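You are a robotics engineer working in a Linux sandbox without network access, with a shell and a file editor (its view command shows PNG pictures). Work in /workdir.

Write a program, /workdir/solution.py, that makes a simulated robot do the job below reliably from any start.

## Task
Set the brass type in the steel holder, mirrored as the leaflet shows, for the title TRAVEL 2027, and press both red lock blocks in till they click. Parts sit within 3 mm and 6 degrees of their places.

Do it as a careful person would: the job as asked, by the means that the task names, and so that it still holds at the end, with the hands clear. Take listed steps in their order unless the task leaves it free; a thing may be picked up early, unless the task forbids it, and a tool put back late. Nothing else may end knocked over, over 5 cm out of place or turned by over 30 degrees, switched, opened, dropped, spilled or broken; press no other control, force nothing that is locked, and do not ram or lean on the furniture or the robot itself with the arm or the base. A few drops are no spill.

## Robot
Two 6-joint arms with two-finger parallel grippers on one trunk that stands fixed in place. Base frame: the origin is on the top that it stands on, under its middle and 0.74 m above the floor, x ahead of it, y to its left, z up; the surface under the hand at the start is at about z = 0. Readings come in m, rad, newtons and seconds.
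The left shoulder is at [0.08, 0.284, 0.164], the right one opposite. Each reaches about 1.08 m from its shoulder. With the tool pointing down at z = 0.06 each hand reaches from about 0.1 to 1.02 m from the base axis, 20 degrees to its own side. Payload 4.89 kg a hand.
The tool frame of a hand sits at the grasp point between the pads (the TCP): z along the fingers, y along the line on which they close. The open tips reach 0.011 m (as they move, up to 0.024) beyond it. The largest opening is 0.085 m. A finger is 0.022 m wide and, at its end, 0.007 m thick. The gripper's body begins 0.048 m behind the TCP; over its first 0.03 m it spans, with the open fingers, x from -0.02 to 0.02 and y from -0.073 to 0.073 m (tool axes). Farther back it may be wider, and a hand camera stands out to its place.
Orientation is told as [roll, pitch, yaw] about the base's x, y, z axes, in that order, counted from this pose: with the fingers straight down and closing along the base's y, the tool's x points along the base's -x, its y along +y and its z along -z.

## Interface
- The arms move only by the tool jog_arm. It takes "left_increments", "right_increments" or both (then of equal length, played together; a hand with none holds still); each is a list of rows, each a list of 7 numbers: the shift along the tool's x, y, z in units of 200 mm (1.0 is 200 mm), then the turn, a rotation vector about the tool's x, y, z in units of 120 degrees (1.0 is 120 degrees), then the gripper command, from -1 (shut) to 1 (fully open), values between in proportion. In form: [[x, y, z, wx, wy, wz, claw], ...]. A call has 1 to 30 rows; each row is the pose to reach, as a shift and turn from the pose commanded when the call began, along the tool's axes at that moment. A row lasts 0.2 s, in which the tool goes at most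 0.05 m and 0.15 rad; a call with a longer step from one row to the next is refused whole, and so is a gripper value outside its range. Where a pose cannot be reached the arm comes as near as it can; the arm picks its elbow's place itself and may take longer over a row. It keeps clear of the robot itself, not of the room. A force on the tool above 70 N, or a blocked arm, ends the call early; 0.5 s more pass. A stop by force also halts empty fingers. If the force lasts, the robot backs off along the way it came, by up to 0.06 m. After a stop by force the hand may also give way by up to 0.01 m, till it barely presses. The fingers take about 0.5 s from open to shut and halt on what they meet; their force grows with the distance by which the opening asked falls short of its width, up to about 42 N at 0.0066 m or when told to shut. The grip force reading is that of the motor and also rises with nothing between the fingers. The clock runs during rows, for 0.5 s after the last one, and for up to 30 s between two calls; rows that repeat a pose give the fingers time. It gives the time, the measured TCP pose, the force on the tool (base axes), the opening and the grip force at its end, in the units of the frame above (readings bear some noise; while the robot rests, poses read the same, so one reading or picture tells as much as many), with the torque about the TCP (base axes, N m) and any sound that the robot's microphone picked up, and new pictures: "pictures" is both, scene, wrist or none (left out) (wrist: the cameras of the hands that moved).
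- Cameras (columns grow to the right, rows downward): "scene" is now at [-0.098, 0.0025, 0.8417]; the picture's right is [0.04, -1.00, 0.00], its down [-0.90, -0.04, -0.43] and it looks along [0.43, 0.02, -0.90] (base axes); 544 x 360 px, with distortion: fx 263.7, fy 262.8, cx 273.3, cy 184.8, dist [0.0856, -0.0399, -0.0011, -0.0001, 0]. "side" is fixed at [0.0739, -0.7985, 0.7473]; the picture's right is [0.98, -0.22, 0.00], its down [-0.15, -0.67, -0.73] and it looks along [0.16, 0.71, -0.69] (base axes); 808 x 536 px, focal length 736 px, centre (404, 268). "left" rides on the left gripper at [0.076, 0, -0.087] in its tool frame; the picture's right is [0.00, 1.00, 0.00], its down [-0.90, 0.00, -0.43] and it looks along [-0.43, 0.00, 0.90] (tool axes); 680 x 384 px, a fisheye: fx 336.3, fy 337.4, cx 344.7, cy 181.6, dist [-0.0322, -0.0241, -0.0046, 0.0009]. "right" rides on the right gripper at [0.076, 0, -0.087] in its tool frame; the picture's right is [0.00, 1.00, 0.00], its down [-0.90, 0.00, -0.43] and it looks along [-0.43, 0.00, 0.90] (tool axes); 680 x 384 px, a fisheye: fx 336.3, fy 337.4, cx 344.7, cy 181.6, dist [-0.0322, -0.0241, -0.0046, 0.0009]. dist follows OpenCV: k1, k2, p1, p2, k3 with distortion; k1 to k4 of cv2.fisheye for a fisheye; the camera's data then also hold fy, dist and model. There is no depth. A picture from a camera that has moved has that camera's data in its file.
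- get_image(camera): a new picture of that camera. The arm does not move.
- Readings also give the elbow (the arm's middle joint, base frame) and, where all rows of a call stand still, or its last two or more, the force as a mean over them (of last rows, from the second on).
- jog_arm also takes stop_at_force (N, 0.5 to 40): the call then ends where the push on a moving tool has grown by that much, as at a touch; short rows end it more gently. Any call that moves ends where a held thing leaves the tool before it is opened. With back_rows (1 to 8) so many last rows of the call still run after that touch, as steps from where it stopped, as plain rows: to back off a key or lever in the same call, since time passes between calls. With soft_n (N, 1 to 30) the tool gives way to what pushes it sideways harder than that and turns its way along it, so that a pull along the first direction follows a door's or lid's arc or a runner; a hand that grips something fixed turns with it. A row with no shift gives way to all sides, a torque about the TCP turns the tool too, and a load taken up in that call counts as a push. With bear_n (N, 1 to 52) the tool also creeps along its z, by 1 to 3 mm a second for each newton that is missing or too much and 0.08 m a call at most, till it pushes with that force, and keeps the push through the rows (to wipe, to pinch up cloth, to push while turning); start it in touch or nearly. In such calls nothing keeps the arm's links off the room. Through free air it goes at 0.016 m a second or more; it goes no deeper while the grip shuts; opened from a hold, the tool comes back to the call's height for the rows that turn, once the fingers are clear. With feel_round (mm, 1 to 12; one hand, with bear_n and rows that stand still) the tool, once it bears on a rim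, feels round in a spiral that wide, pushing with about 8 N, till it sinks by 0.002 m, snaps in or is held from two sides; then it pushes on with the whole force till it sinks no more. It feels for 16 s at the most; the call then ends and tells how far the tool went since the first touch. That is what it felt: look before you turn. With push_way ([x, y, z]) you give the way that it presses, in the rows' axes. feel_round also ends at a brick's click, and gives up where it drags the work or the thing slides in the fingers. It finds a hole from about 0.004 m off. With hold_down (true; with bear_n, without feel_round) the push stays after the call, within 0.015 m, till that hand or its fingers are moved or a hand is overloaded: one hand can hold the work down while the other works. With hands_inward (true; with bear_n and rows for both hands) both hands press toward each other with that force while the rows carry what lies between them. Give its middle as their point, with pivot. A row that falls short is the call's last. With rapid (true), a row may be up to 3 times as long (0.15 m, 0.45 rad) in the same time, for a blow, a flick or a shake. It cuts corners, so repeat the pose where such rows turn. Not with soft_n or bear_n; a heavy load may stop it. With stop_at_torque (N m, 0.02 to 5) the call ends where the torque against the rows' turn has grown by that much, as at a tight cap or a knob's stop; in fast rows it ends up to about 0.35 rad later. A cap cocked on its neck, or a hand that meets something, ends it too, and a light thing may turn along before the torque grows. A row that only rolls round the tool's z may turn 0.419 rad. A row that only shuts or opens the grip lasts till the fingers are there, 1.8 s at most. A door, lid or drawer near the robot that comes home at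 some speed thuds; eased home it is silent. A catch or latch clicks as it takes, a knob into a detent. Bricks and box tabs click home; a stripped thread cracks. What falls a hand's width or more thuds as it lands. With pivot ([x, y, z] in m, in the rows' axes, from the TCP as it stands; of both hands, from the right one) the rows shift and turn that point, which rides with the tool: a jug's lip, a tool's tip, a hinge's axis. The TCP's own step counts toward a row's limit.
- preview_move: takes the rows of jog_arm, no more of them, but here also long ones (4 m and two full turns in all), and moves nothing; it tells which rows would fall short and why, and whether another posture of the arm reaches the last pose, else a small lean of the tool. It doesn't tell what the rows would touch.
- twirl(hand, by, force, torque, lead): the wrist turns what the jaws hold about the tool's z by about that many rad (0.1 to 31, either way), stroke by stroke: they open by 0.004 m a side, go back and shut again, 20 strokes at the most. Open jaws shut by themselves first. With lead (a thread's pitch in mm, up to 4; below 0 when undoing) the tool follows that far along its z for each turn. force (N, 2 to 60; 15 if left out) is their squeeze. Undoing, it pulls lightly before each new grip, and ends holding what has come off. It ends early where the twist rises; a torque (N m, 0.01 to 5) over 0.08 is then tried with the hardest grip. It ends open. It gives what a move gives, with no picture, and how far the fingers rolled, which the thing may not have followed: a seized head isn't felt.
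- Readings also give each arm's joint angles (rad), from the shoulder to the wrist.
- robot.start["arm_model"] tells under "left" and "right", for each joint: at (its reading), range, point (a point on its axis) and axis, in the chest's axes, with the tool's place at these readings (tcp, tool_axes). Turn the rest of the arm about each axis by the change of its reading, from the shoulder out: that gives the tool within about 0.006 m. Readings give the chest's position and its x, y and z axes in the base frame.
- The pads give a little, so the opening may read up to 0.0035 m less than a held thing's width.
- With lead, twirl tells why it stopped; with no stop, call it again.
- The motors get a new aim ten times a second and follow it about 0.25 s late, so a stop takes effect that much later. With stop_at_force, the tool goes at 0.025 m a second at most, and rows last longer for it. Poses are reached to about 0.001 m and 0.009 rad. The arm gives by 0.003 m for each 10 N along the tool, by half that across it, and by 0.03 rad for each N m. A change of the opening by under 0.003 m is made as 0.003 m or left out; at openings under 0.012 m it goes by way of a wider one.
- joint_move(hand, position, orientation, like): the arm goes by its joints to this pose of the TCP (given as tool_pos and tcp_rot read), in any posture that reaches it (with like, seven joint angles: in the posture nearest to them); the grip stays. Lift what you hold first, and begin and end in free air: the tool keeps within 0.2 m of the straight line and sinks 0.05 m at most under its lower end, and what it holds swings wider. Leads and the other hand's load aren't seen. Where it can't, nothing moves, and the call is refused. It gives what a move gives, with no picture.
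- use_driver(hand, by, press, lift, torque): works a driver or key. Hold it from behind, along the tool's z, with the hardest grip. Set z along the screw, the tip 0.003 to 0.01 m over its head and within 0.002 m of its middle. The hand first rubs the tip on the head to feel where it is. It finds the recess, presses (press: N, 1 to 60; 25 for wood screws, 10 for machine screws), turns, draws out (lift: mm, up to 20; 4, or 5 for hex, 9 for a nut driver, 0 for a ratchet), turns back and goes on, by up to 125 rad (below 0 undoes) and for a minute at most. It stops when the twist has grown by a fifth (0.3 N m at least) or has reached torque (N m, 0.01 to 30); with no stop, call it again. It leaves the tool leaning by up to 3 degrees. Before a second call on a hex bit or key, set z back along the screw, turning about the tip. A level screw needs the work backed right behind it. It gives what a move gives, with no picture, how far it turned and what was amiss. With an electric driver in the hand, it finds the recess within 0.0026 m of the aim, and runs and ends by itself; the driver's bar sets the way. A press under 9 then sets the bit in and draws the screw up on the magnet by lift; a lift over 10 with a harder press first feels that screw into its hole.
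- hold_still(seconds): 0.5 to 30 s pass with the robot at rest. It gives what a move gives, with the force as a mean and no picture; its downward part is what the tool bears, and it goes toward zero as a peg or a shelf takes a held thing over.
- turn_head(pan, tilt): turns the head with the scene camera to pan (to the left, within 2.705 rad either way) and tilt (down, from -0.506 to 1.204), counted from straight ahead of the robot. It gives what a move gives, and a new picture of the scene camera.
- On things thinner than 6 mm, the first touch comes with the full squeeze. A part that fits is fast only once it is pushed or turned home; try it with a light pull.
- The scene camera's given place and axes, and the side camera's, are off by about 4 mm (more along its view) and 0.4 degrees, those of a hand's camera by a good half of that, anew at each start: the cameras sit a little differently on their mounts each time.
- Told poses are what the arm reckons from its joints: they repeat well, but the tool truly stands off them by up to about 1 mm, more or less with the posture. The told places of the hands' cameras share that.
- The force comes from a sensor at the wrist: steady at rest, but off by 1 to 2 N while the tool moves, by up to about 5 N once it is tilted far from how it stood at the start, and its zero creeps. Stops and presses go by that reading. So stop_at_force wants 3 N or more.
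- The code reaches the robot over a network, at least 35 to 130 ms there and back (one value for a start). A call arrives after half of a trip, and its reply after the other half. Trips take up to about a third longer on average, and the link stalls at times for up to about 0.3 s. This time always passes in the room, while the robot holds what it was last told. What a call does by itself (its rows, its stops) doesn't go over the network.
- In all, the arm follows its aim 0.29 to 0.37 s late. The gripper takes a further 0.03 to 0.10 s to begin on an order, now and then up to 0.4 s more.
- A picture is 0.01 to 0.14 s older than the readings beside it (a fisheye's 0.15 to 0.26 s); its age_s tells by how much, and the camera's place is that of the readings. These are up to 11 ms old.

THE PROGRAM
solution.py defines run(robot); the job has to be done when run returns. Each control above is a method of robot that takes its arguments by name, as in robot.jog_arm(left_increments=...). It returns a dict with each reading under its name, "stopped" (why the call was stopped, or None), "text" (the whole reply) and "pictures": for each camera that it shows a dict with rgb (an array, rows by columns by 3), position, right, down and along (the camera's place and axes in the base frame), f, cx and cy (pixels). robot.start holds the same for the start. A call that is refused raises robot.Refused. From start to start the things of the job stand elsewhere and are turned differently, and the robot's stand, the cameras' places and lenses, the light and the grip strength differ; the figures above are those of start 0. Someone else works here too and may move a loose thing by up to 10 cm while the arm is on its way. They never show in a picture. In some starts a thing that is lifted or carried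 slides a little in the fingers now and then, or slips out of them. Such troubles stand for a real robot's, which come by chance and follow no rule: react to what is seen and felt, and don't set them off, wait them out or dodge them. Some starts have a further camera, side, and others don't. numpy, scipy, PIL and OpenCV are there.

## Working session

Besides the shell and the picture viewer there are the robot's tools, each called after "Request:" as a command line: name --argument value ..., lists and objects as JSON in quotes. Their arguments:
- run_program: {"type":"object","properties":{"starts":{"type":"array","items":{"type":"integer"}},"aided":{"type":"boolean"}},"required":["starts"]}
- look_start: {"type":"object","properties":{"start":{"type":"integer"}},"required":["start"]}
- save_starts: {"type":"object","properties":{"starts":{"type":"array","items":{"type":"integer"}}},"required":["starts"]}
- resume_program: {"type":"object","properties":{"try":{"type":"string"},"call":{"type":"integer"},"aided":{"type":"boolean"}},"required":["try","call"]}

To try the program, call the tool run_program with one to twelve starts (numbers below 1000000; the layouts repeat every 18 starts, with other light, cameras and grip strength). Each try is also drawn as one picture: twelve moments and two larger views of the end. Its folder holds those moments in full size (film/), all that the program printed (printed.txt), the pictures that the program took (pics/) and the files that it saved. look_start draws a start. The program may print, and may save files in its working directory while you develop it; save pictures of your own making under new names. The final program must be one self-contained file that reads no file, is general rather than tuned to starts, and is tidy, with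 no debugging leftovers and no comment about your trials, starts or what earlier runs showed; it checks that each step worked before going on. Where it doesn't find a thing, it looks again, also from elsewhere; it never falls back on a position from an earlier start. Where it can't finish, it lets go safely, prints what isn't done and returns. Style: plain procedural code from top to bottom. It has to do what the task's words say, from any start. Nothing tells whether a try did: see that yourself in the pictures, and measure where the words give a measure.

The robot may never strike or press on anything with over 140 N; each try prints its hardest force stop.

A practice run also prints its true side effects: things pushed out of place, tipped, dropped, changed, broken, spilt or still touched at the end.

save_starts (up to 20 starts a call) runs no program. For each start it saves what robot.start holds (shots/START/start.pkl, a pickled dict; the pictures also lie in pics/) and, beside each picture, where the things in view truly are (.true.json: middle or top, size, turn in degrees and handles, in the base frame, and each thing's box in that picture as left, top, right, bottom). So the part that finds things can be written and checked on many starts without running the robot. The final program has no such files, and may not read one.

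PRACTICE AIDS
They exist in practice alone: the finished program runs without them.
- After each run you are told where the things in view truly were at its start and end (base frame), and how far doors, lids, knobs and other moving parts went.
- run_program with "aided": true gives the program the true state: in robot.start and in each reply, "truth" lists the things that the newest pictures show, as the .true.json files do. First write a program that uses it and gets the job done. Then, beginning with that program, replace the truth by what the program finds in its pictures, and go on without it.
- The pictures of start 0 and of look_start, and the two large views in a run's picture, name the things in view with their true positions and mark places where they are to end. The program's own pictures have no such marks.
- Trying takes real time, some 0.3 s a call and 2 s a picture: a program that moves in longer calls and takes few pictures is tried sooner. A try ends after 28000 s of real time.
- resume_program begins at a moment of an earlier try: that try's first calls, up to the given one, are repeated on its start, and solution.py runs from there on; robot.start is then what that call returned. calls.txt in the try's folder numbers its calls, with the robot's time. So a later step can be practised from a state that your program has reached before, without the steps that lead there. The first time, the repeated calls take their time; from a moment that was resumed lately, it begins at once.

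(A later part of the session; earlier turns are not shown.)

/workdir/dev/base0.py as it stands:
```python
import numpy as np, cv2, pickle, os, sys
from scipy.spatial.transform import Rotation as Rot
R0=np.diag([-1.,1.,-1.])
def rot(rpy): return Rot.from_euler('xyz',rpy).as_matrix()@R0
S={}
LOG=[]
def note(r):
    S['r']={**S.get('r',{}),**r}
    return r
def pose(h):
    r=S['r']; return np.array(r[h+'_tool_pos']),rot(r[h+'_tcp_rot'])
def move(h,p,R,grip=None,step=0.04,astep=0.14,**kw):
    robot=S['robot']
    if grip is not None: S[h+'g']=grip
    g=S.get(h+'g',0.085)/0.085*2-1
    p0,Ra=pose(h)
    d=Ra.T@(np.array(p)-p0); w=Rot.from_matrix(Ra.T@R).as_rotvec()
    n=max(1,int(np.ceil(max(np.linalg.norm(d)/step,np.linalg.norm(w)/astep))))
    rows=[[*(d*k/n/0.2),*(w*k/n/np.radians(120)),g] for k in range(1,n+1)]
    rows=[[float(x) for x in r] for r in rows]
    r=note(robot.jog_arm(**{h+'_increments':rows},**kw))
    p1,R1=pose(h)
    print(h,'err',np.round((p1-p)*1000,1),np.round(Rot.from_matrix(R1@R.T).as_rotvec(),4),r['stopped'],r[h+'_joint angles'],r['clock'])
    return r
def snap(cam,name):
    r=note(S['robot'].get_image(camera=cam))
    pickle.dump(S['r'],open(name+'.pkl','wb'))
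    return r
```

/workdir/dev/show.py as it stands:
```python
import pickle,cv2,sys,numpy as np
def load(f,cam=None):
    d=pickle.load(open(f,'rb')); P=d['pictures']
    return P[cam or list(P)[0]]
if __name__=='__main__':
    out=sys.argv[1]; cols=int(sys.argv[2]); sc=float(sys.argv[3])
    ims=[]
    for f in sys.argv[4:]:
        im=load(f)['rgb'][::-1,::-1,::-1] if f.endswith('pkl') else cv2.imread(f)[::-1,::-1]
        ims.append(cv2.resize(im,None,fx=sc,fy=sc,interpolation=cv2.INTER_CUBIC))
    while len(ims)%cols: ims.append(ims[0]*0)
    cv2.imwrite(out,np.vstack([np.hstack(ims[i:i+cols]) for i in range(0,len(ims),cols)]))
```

View /workdir/pics/v1.png

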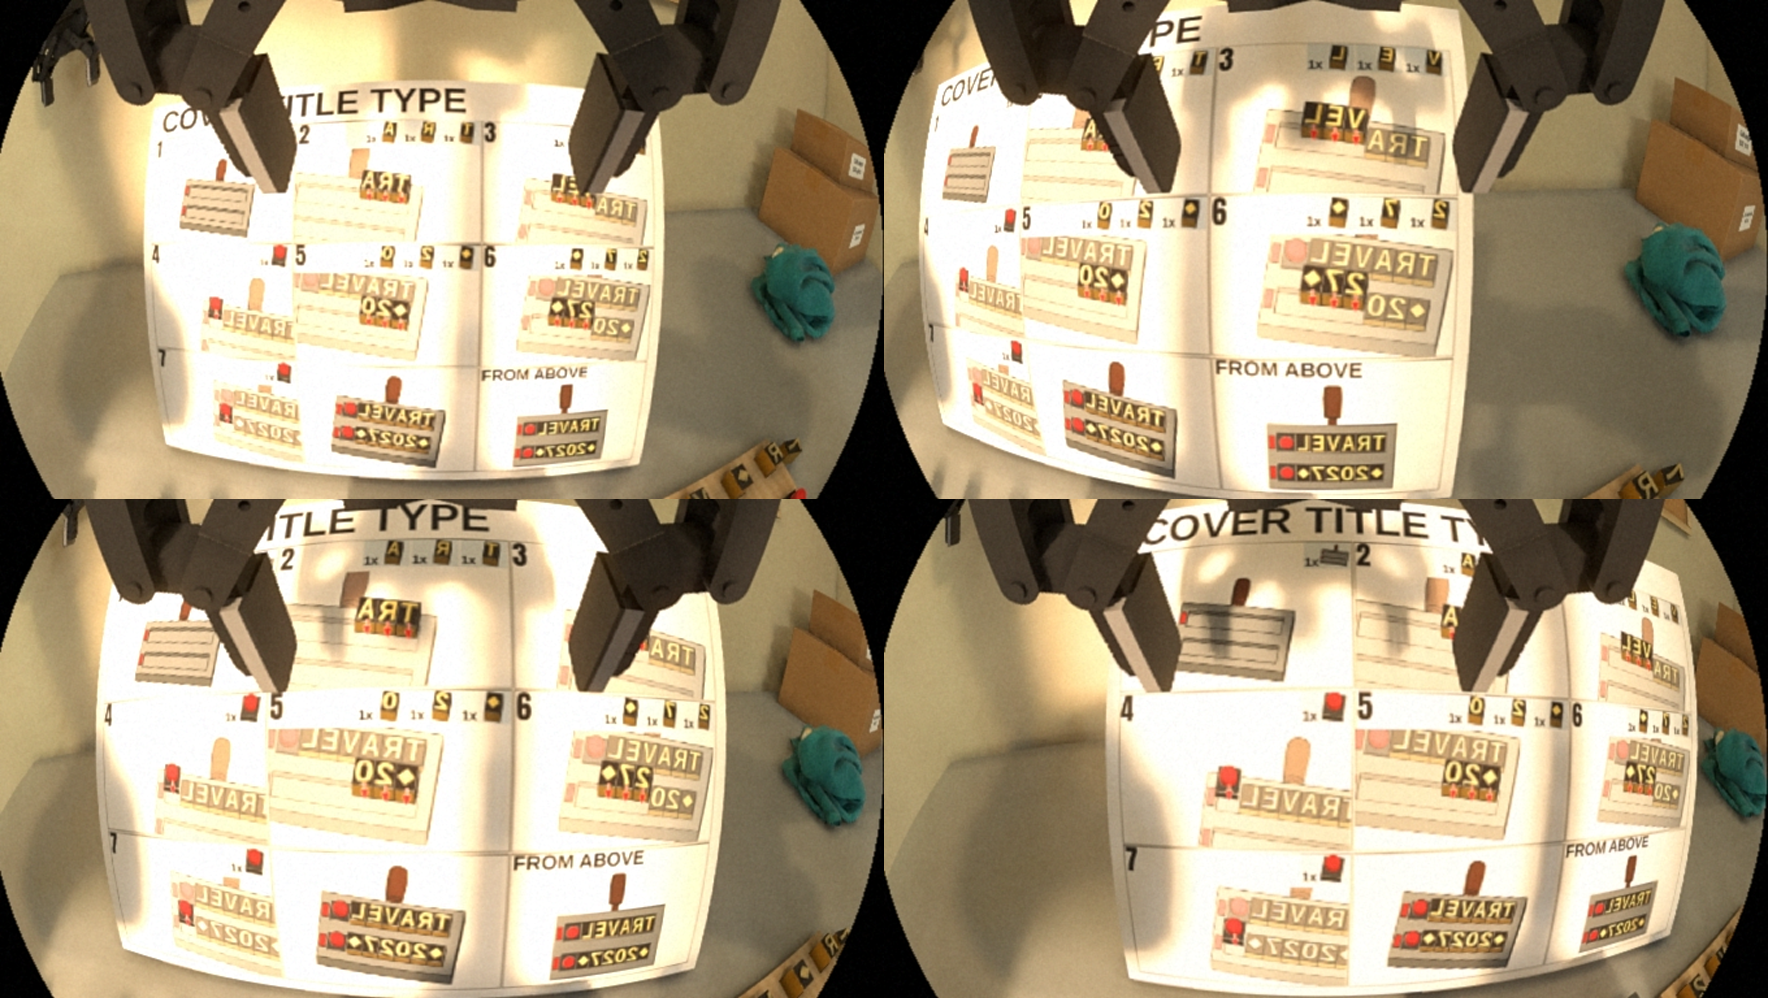

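View /workdir/pics/v2.png

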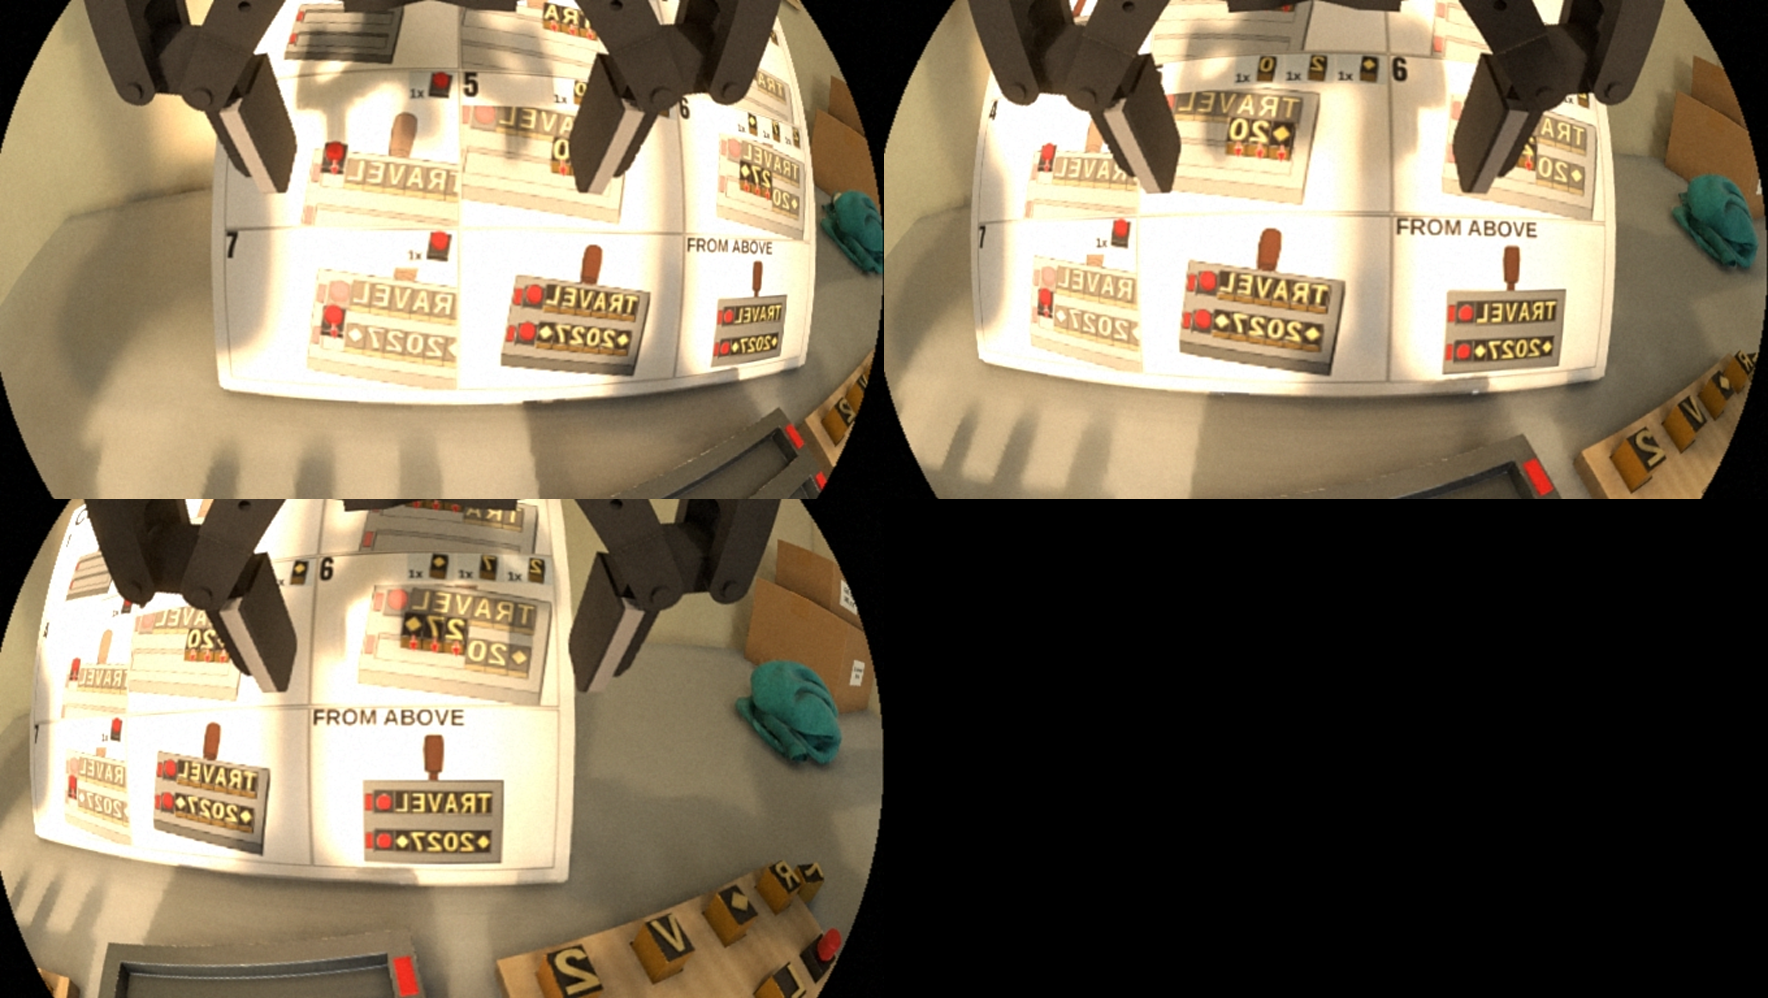

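View /workdir/pics/v3.png

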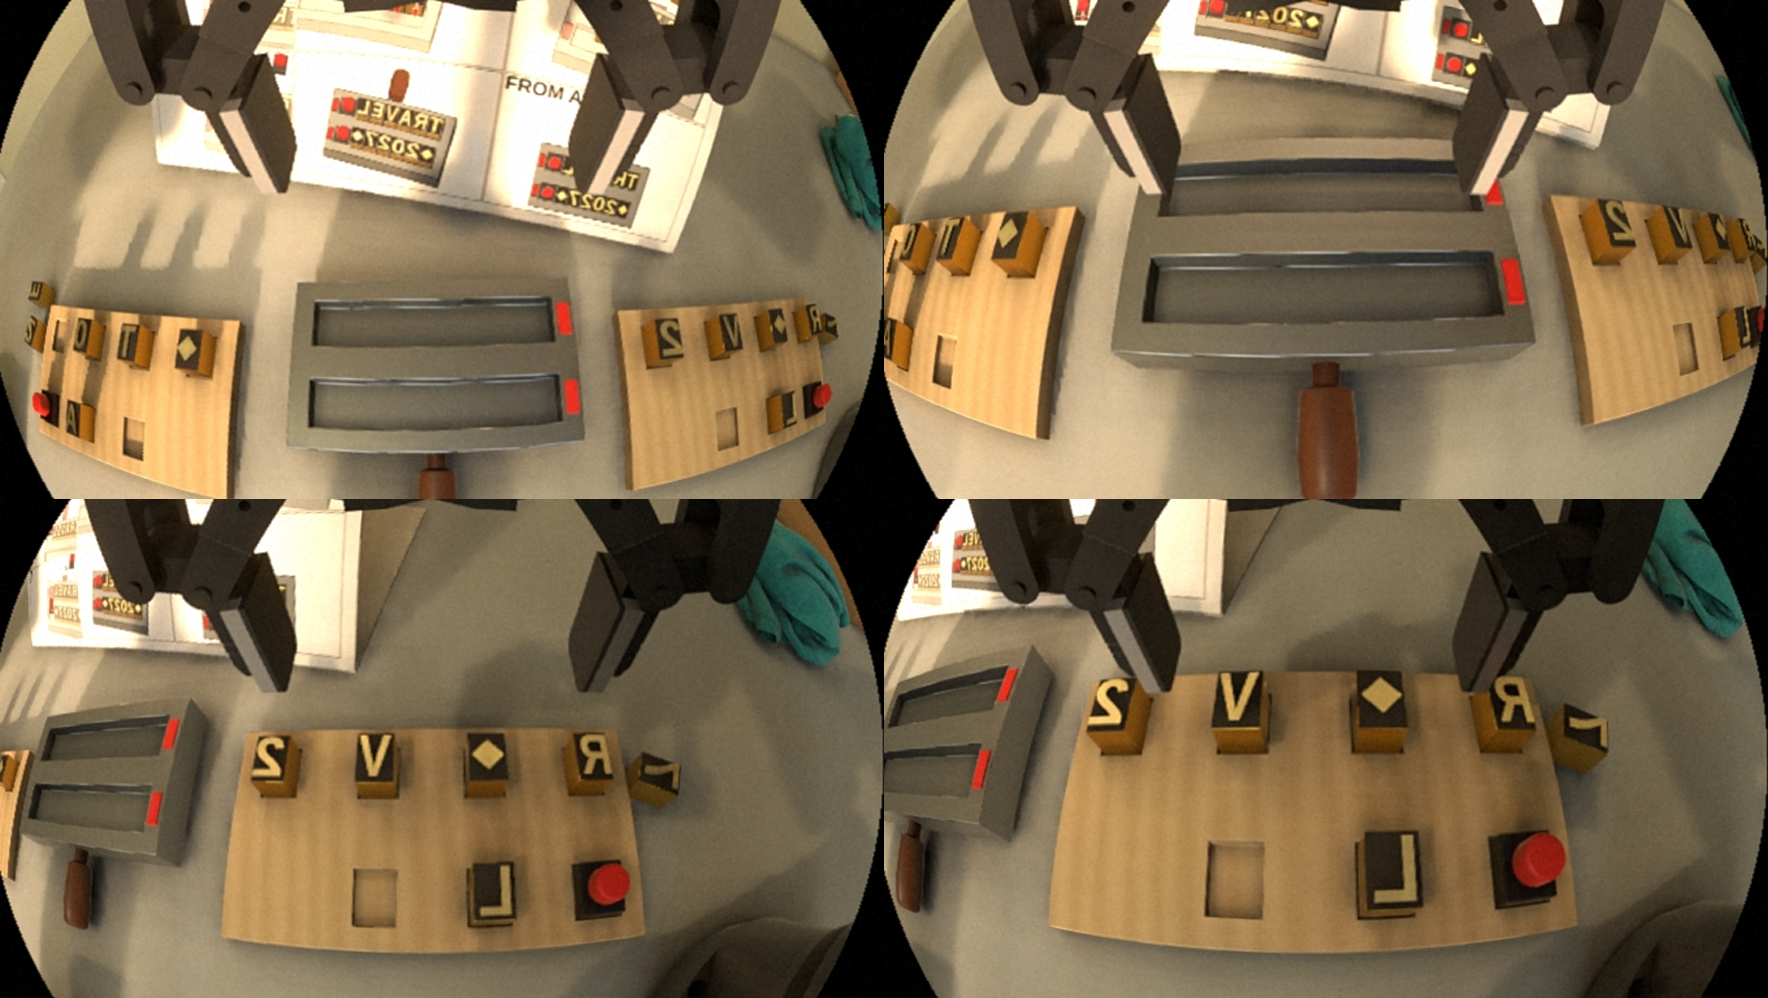

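```bash
cd /workdir; cat dev/base0.py > solution.py; cat >> solution.py <<'E'
import time
def Rz(a): return Rot.from_euler('z',a).as_matrix()
def look(h,tgt,dist,yaw,pitch,name):
    R=Rz(yaw)@rot([0,pitch,0])
    al=R@np.array([-0.43,0,0.903]); 
    d=R@np.array([-0.30,0,0.954])
    p=np.array(tgt)-d*dist-R@np.array([0.076,0,-0.087])
    print(name,p)
    move(h,p,R); snap(h,name)
def run(robot):
    S['robot']=robot; note(robot.start)
    h='right'
    t0=time.time()
    move(h,[0.5,-0.17,0.36],rot([0,0,0]))
    move(h,[0.28,-0.1,0.36],rot([0,0,0]))
    move(h,[0.25,-0.03,0.2],rot([0,0,0]))
    c=[0.22,-0.033,0.029]
    i=0
    for yaw in [0,0.8,1.57,2.4,3.14]:
        for dist,pitch in [(0.19,0),(0.145,0.1)]:
            look(h,c,dist,yaw,pitch,f'h{i:02d}'); i+=1
    for yaw in [1.57,0,-0.8,-1.57]:
        for dist,pitch in [(0.2,0.3),(0.15,0)]:
            look(h,c,dist,yaw,pitch,f'h{i:02d}'); i+=1
    move(h,[0.25,-0.03,0.2],rot([0,0,0]))
    for i,g in enumerate([0.085,0.06,0.04,0.032,0.025,0.016,0.0]):
        r=move(h,[0.25,-0.03,0.2],rot([0,0,0]),grip=g); print(r['right_width'],r['right_grip_force']); snap(h,f'g{i}')
    r=move(h,[0.25,-0.03,0.2],rot([0,0,0]),grip=0.085)
    print('real',time.time()-t0)
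E
```

```text
(no output)
```

Request:
run_program --starts '[0]'

```text
start 0: the program ran to its end; ended at 55 s after 55 calls; force stops 0; side effects: none; picture: runs/004_start0/film.png
truly, at the start (base frame, m): steel type holder middle [0.195, -0.033, 0.015], turned 91.0 degrees; letter t type middle [0.221, 0.164, 0.02], turned -90.0 degrees; letter r type middle [0.228, -0.327, 0.02], turned -90.0 degrees; letter a type middle [0.159, 0.216, 0.02], turned -90.0 degrees; letter v type middle [0.228, -0.223, 0.02], turned -90.0 degrees; letter e type middle [0.254, 0.317, 0.012], turned -179.0 degrees; letter l type middle [0.166, -0.275, 0.02], turned -90.0 degrees; diamond type middle [0.228, -0.275, 0.02], turned -90.0 degrees; figure two type middle [0.217, 0.31, 0.012], turned 75.0 degrees; figure nought type middle [0.221, 0.216, 0.02], turned -90.0 degrees; figure two type middle [0.228, -0.171, 0.02], turned -90.0 degrees; figure seven type middle [0.222, -0.368, 0.012], turned 160.0 degrees; diamond type middle [0.221, 0.112, 0.02], turned -90.0 degrees; red lock block middle [0.159, 0.268, 0.021], turned -90.0 degrees; red lock block middle [0.166, -0.327, 0.021], turned -90.0 degrees; type leaflet middle [0.435, -0.018, 0.133], turned -102.0 degrees
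truly, at the end (base frame, m): steel type holder middle [0.195, -0.033, 0.015], turned 91.0 degrees; letter t type middle [0.221, 0.164, 0.02], turned -90.0 degrees; letter r type middle [0.228, -0.327, 0.02], turned -90.0 degrees; letter a type middle [0.159, 0.216, 0.02], turned -90.0 degrees; letter v type middle [0.228, -0.223, 0.02], turned -90.0 degrees; letter e type middle [0.254, 0.317, 0.012], turned -179.0 degrees; letter l type middle [0.166, -0.275, 0.02], turned -90.0 degrees; diamond type middle [0.228, -0.275, 0.02], turned -90.0 degrees; figure two type middle [0.217, 0.31, 0.012], turned 75.0 degrees; figure nought type middle [0.221, 0.216, 0.02], turned -90.0 degrees; figure two type middle [0.228, -0.171, 0.02], turned -90.0 degrees; figure seven type middle [0.222, -0.368, 0.012], turned 160.0 degrees; diamond type middle [0.221, 0.112, 0.02], turned -90.0 degrees; red lock block middle [0.159, 0.268, 0.021], turned -90.0 degrees; red lock block middle [0.166, -0.327, 0.021], turned -90.0 degrees; type leaflet middle [0.435, -0.018, 0.133], turned -102.0 degrees
 ]
right err [-0.  -0.  -0.1] [ 0.002 -0.    -0.006] None [0.888, -0.079, 0.0, 2.253, 2.175, 1.569, -2.244] 20.2
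h09 [ 0.18253796 -0.03294034  0.07682898]
right err [ 0.4 -0.4 -0.1] [0.002  0.004  0.0002] None [0.976, -0.003, 0.0, 2.358, 2.41, 1.648, -2.166] 21.6
h10 [0.2200366  0.01296037 0.1234356 ]
right err [-0.6  0.6 -0.3] [-0.007  -0.0048  0.0005] None [1.014, 0.192, 0.0, 1.92, 1.852, 1.737, -0.536] 24.9
h11 [ 0.22002469 -0.00200001  0.0851    ]
right err [ 0.1 -0.1  0.3] [0.003 0.002 0.002] None [0.899, 0.079, 0.0, 2.218, 2.299, 1.567, -0.674] 26.5
h12 [ 0.26596038 -0.033       0.1234356 ]
right err [ 0.  -0.3  0.4] [0.001  0.     0.0027] None [0.663, 0.066, 0.0, 2.068, 1.897, 1.388, 0.637] 29.8
h13 [ 0.251  -0.033   0.0851]
right err [-0.4  0.  -0.7] [-0.002  0.003 -0.002] None [0.796, 0.045, 0.0, 2.257, 2.299, 1.569, 0.798] 31.4
h14 [ 0.25202091 -0.06596996  0.1234356 ]
right err [ 0.1  0.3 -0. ] [0.0055 0.0001 0.0008] None [0.541, -0.138, 0.0, 2.316, 2.108, 1.274, 1.33] 33.8
h15 [ 0.24159791 -0.05523804  0.0851    ]
right err [ 0.4 -0.3  0.6] [ 0.0007 -0.0035  0.    ] None [0.773, -0.019, 0.0, 2.32, 2.304, 1.573, 1.573] 35.3
h16 [ 0.2200366  -0.07896037  0.1234356 ]
right err [-0.   0.4 -0.3] [-0.003   0.0029  0.0019] None [0.595, -0.312, 0.0, 2.512, 2.367, 1.323, 2.183] 37.5
h17 [ 0.22002469 -0.06399999  0.0851    ]
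right err [-0.2 -0.   0.2] [-0.002 -0.003 -0.003] None [0.801, -0.061, 0.0, 2.36, 2.3, 1.574, 2.374] 39.0
right err [ 0.2 -0.3  0. ] [ 0.002 -0.001 -0.001] None [0.803, -0.124, 0.0, 2.072, 1.95, 1.571, 0.805] 42.3
right err [ 0.3 -0.3  0. ] [ 0.002 -0.003 -0.003] None [0.803, -0.124, 0.0, 2.072, 1.95, 1.571, 0.806] 43.3
0.085 0.0
right err [ 0.2  0.8 -0.3] [0.002 0.005 0.005] None [0.801, -0.12, 0.0, 2.066, 1.943, 1.566, 0.796] 44.5
0.0601 0.0
right err [-0.4 -0.4 -0.2] [-0.005  0.     0.   ] None [0.806, -0.122, 0.0, 2.068, 1.943, 1.574, 0.806] 46.3
0.0402 0.1
right err [-0.4 -0.4 -0.3] [-0.005  0.     0.   ] None [0.806, -0.12, 0.0, 2.068, 1.943, 1.574, 0.806] 48.1
0.032 0.0
right err [0.5 0.7 0.6] [0.004 0.    0.   ] None [0.803, -0.124, 0.0, 2.068, 1.948, 1.569, 0.803] 49.9
0.0254 0.0
right err [ 0.6 -0.4 -0.4] [0.004 0.    0.   ] None [0.801, -0.124, 0.0, 2.072, 1.95, 1.569, 0.801] 51.7
0.016 0.0
right err [-0.4  0.3  0.1] [-0.005  0.     0.   ] None [0.806, -0.12, 0.0, 2.065, 1.941, 1.574, 0.808] 53.5
0.0 31.9
right err [-0.5  0.2 -0.1] [0. 0. 0.] None [0.805, -0.124, 0.0, 2.07, 1.946, 1.571, 0.805] 55.3
real 65.60537338256836
```

```bash
cd /workdir; R=runs/004_start0; python3 dev/show.py pics/v1.png 3 0.95 $R/h0[0-8].pkl;python3 dev/show.py pics/v2.png 3 0.95 $R/h09.pkl $R/h1?.pkl; python3 dev/show.py pics/v3.png 3 0.95 $R/g?.pkl
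```

```text
(no output)
```

View /workdir/pics/v1.png

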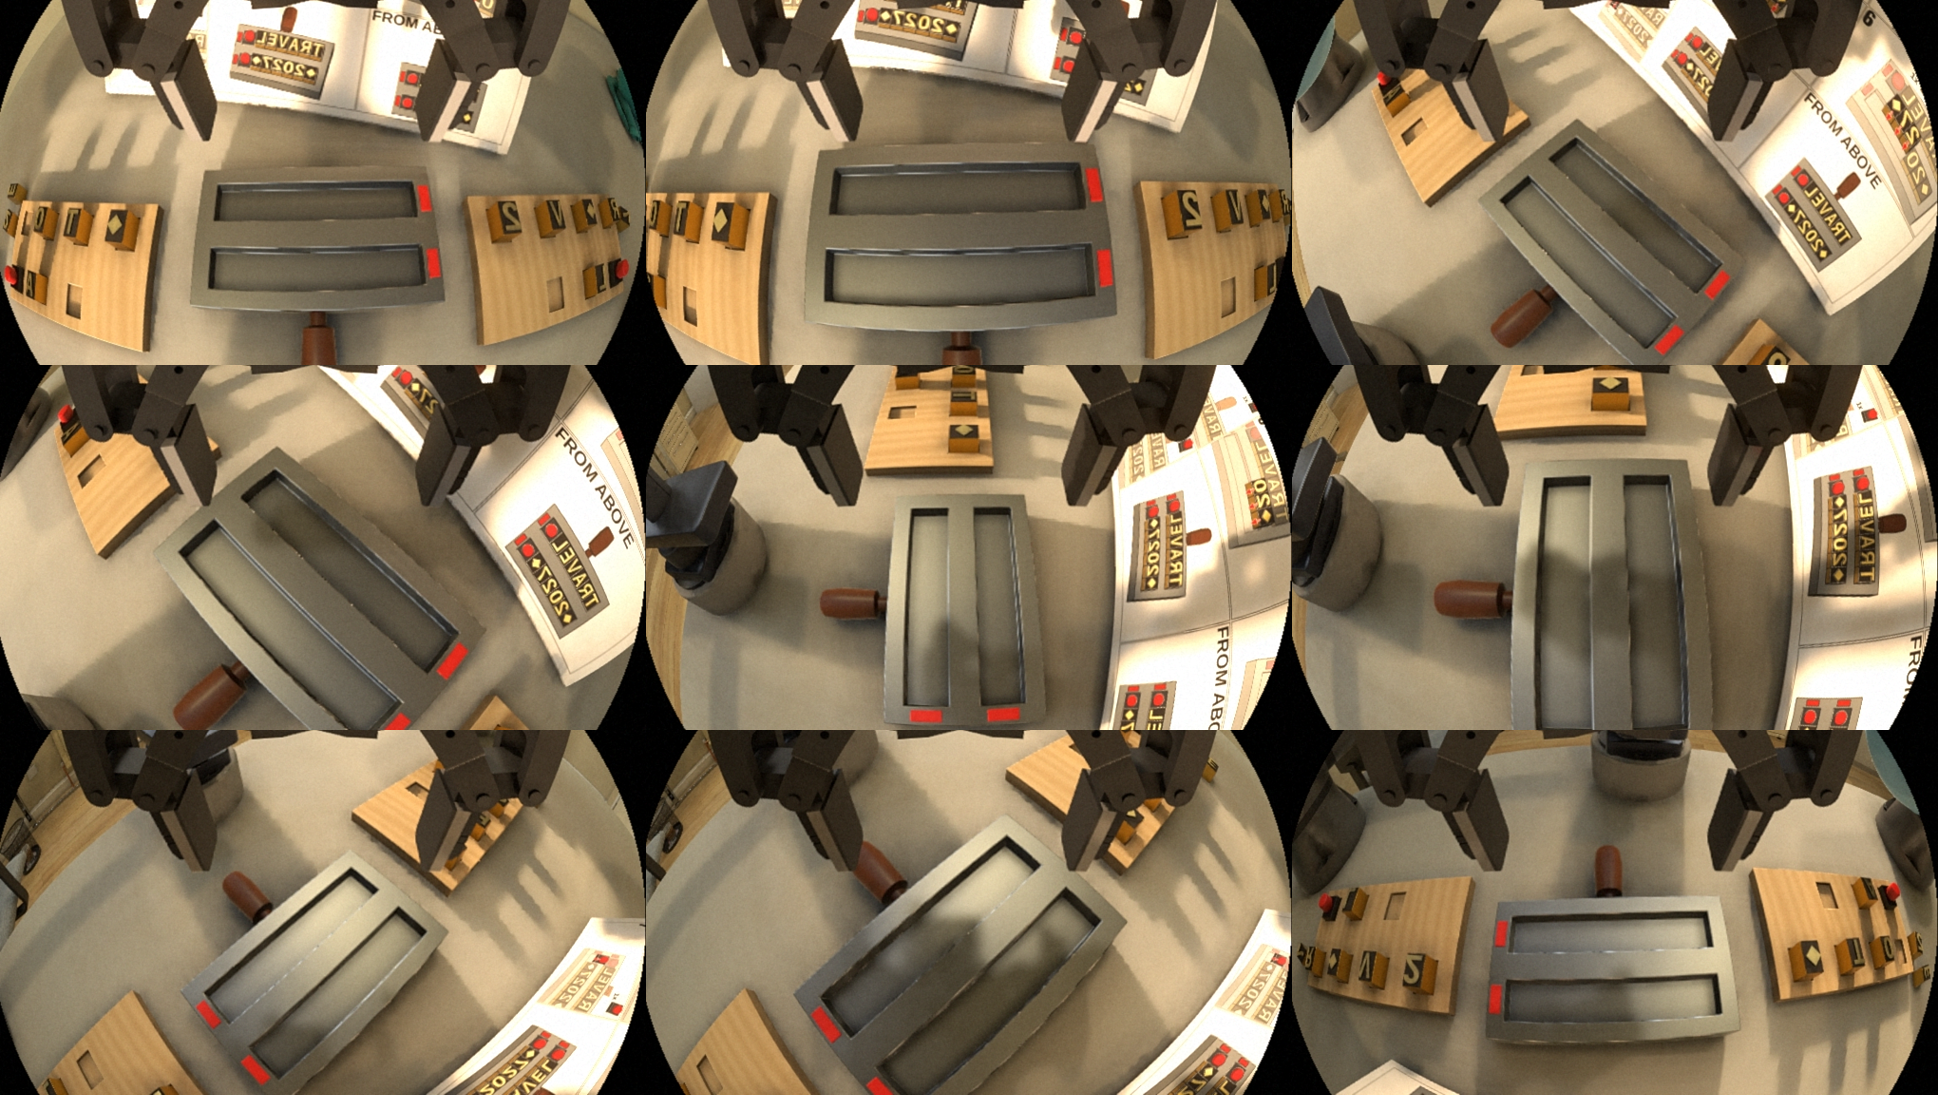

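View /workdir/pics/v3.png

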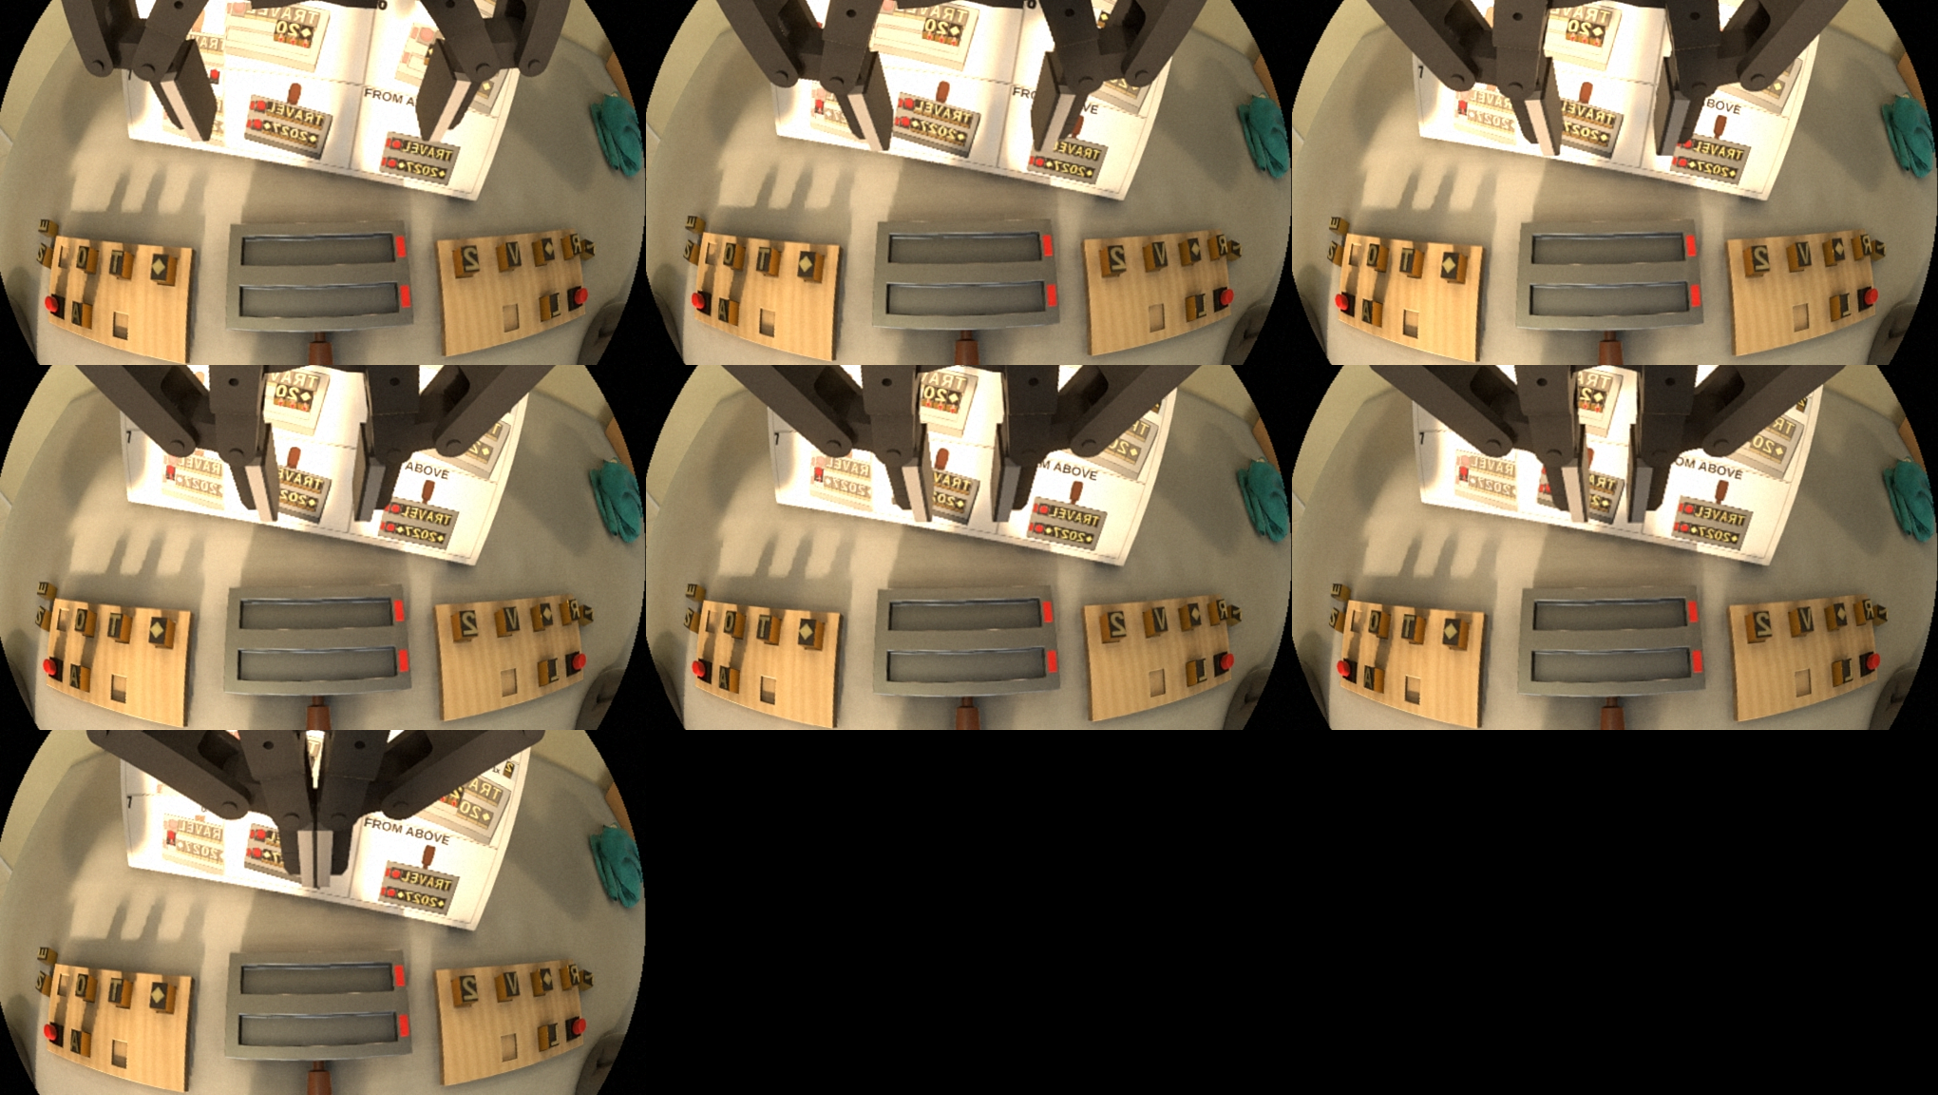

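```bash
cd /workdir; cat > dev/cam.py <<'E'
import numpy as np, cv2, pickle
from scipy.spatial.transform import Rotation as Rot
def load(f,cam=None):
    d=pickle.load(open(f,'rb')); P=d['pictures']
    return P[cam or list(P)[0]]
def axes(p): return np.array([p['right'],p['down'],p['along']]).T
def project(p,X,pos=None,R=None):
    R=axes(p) if R is None else R; pos=p['position'] if pos is None else pos
    c=(np.asarray(X)-pos)@R
    r=np.hypot(c[...,0],c[...,1])+1e-12
    th=np.arctan2(r,c[...,2]); t2=th*th; k=p['dist']
    td=th*(1+t2*(k[0]+t2*(k[1]+t2*(k[2]+t2*k[3]))))
    return np.stack([p['cx']+p['f']*td*c[...,0]/r,p['cy']+p['fy']*td*c[...,1]/r],-1)
def rays(p,uv,R=None):
    R=axes(p) if R is None else R
    uv=np.asarray(uv,float)
    x=(uv[...,0]-p['cx'])/p['f'];y=(uv[...,1]-p['cy'])/p['fy']
    td=np.hypot(x,y)+1e-12; th=td.copy(); k=p['dist']
    for _ in range(20):
        t2=th*th; th=td/(1+t2*(k[0]+t2*(k[1]+t2*(k[2]+t2*k[3]))))
    return np.stack([np.sin(th)*x/td,np.sin(th)*y/td,np.cos(th)],-1)@R.T
def rect(p,c,yaw,w,h,res,pos=None,R=None,interp=cv2.INTER_CUBIC):
    u=(np.arange(int(w/res))-int(w/res)/2+.5)*res; v=-(np.arange(int(h/res))-int(h/res)/2+.5)*res
    U,V=np.meshgrid(u,v); cs,sn=np.cos(yaw),np.sin(yaw)
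    X=np.stack([c[0]+U*cs-V*sn,c[1]+U*sn+V*cs,U*0+c[2]],-1)
    uv=project(p,X,pos,R).astype(np.float32)
    return cv2.remap(p['rgb'],uv[...,0],uv[...,1],interp)
E
cat > dev/t1.py <<'E'
from cam import *
ims=[]
for i in [1,5,8,9,11,17]:
    p=load(f'../runs/004_start0/h{i:02d}.pkl')
    im=rect(p,[0.22,-0.033,0.029],np.radians(91),0.18,0.12,0.0002)
    ims.append(im)
cv2.imwrite('../pics/v1.png',np.vstack([np.hstack(ims[i:i+2]) for i in (0,2,4)])[...,::-1])
E
cd dev; python3 t1.py
```

```text
(no output)
```

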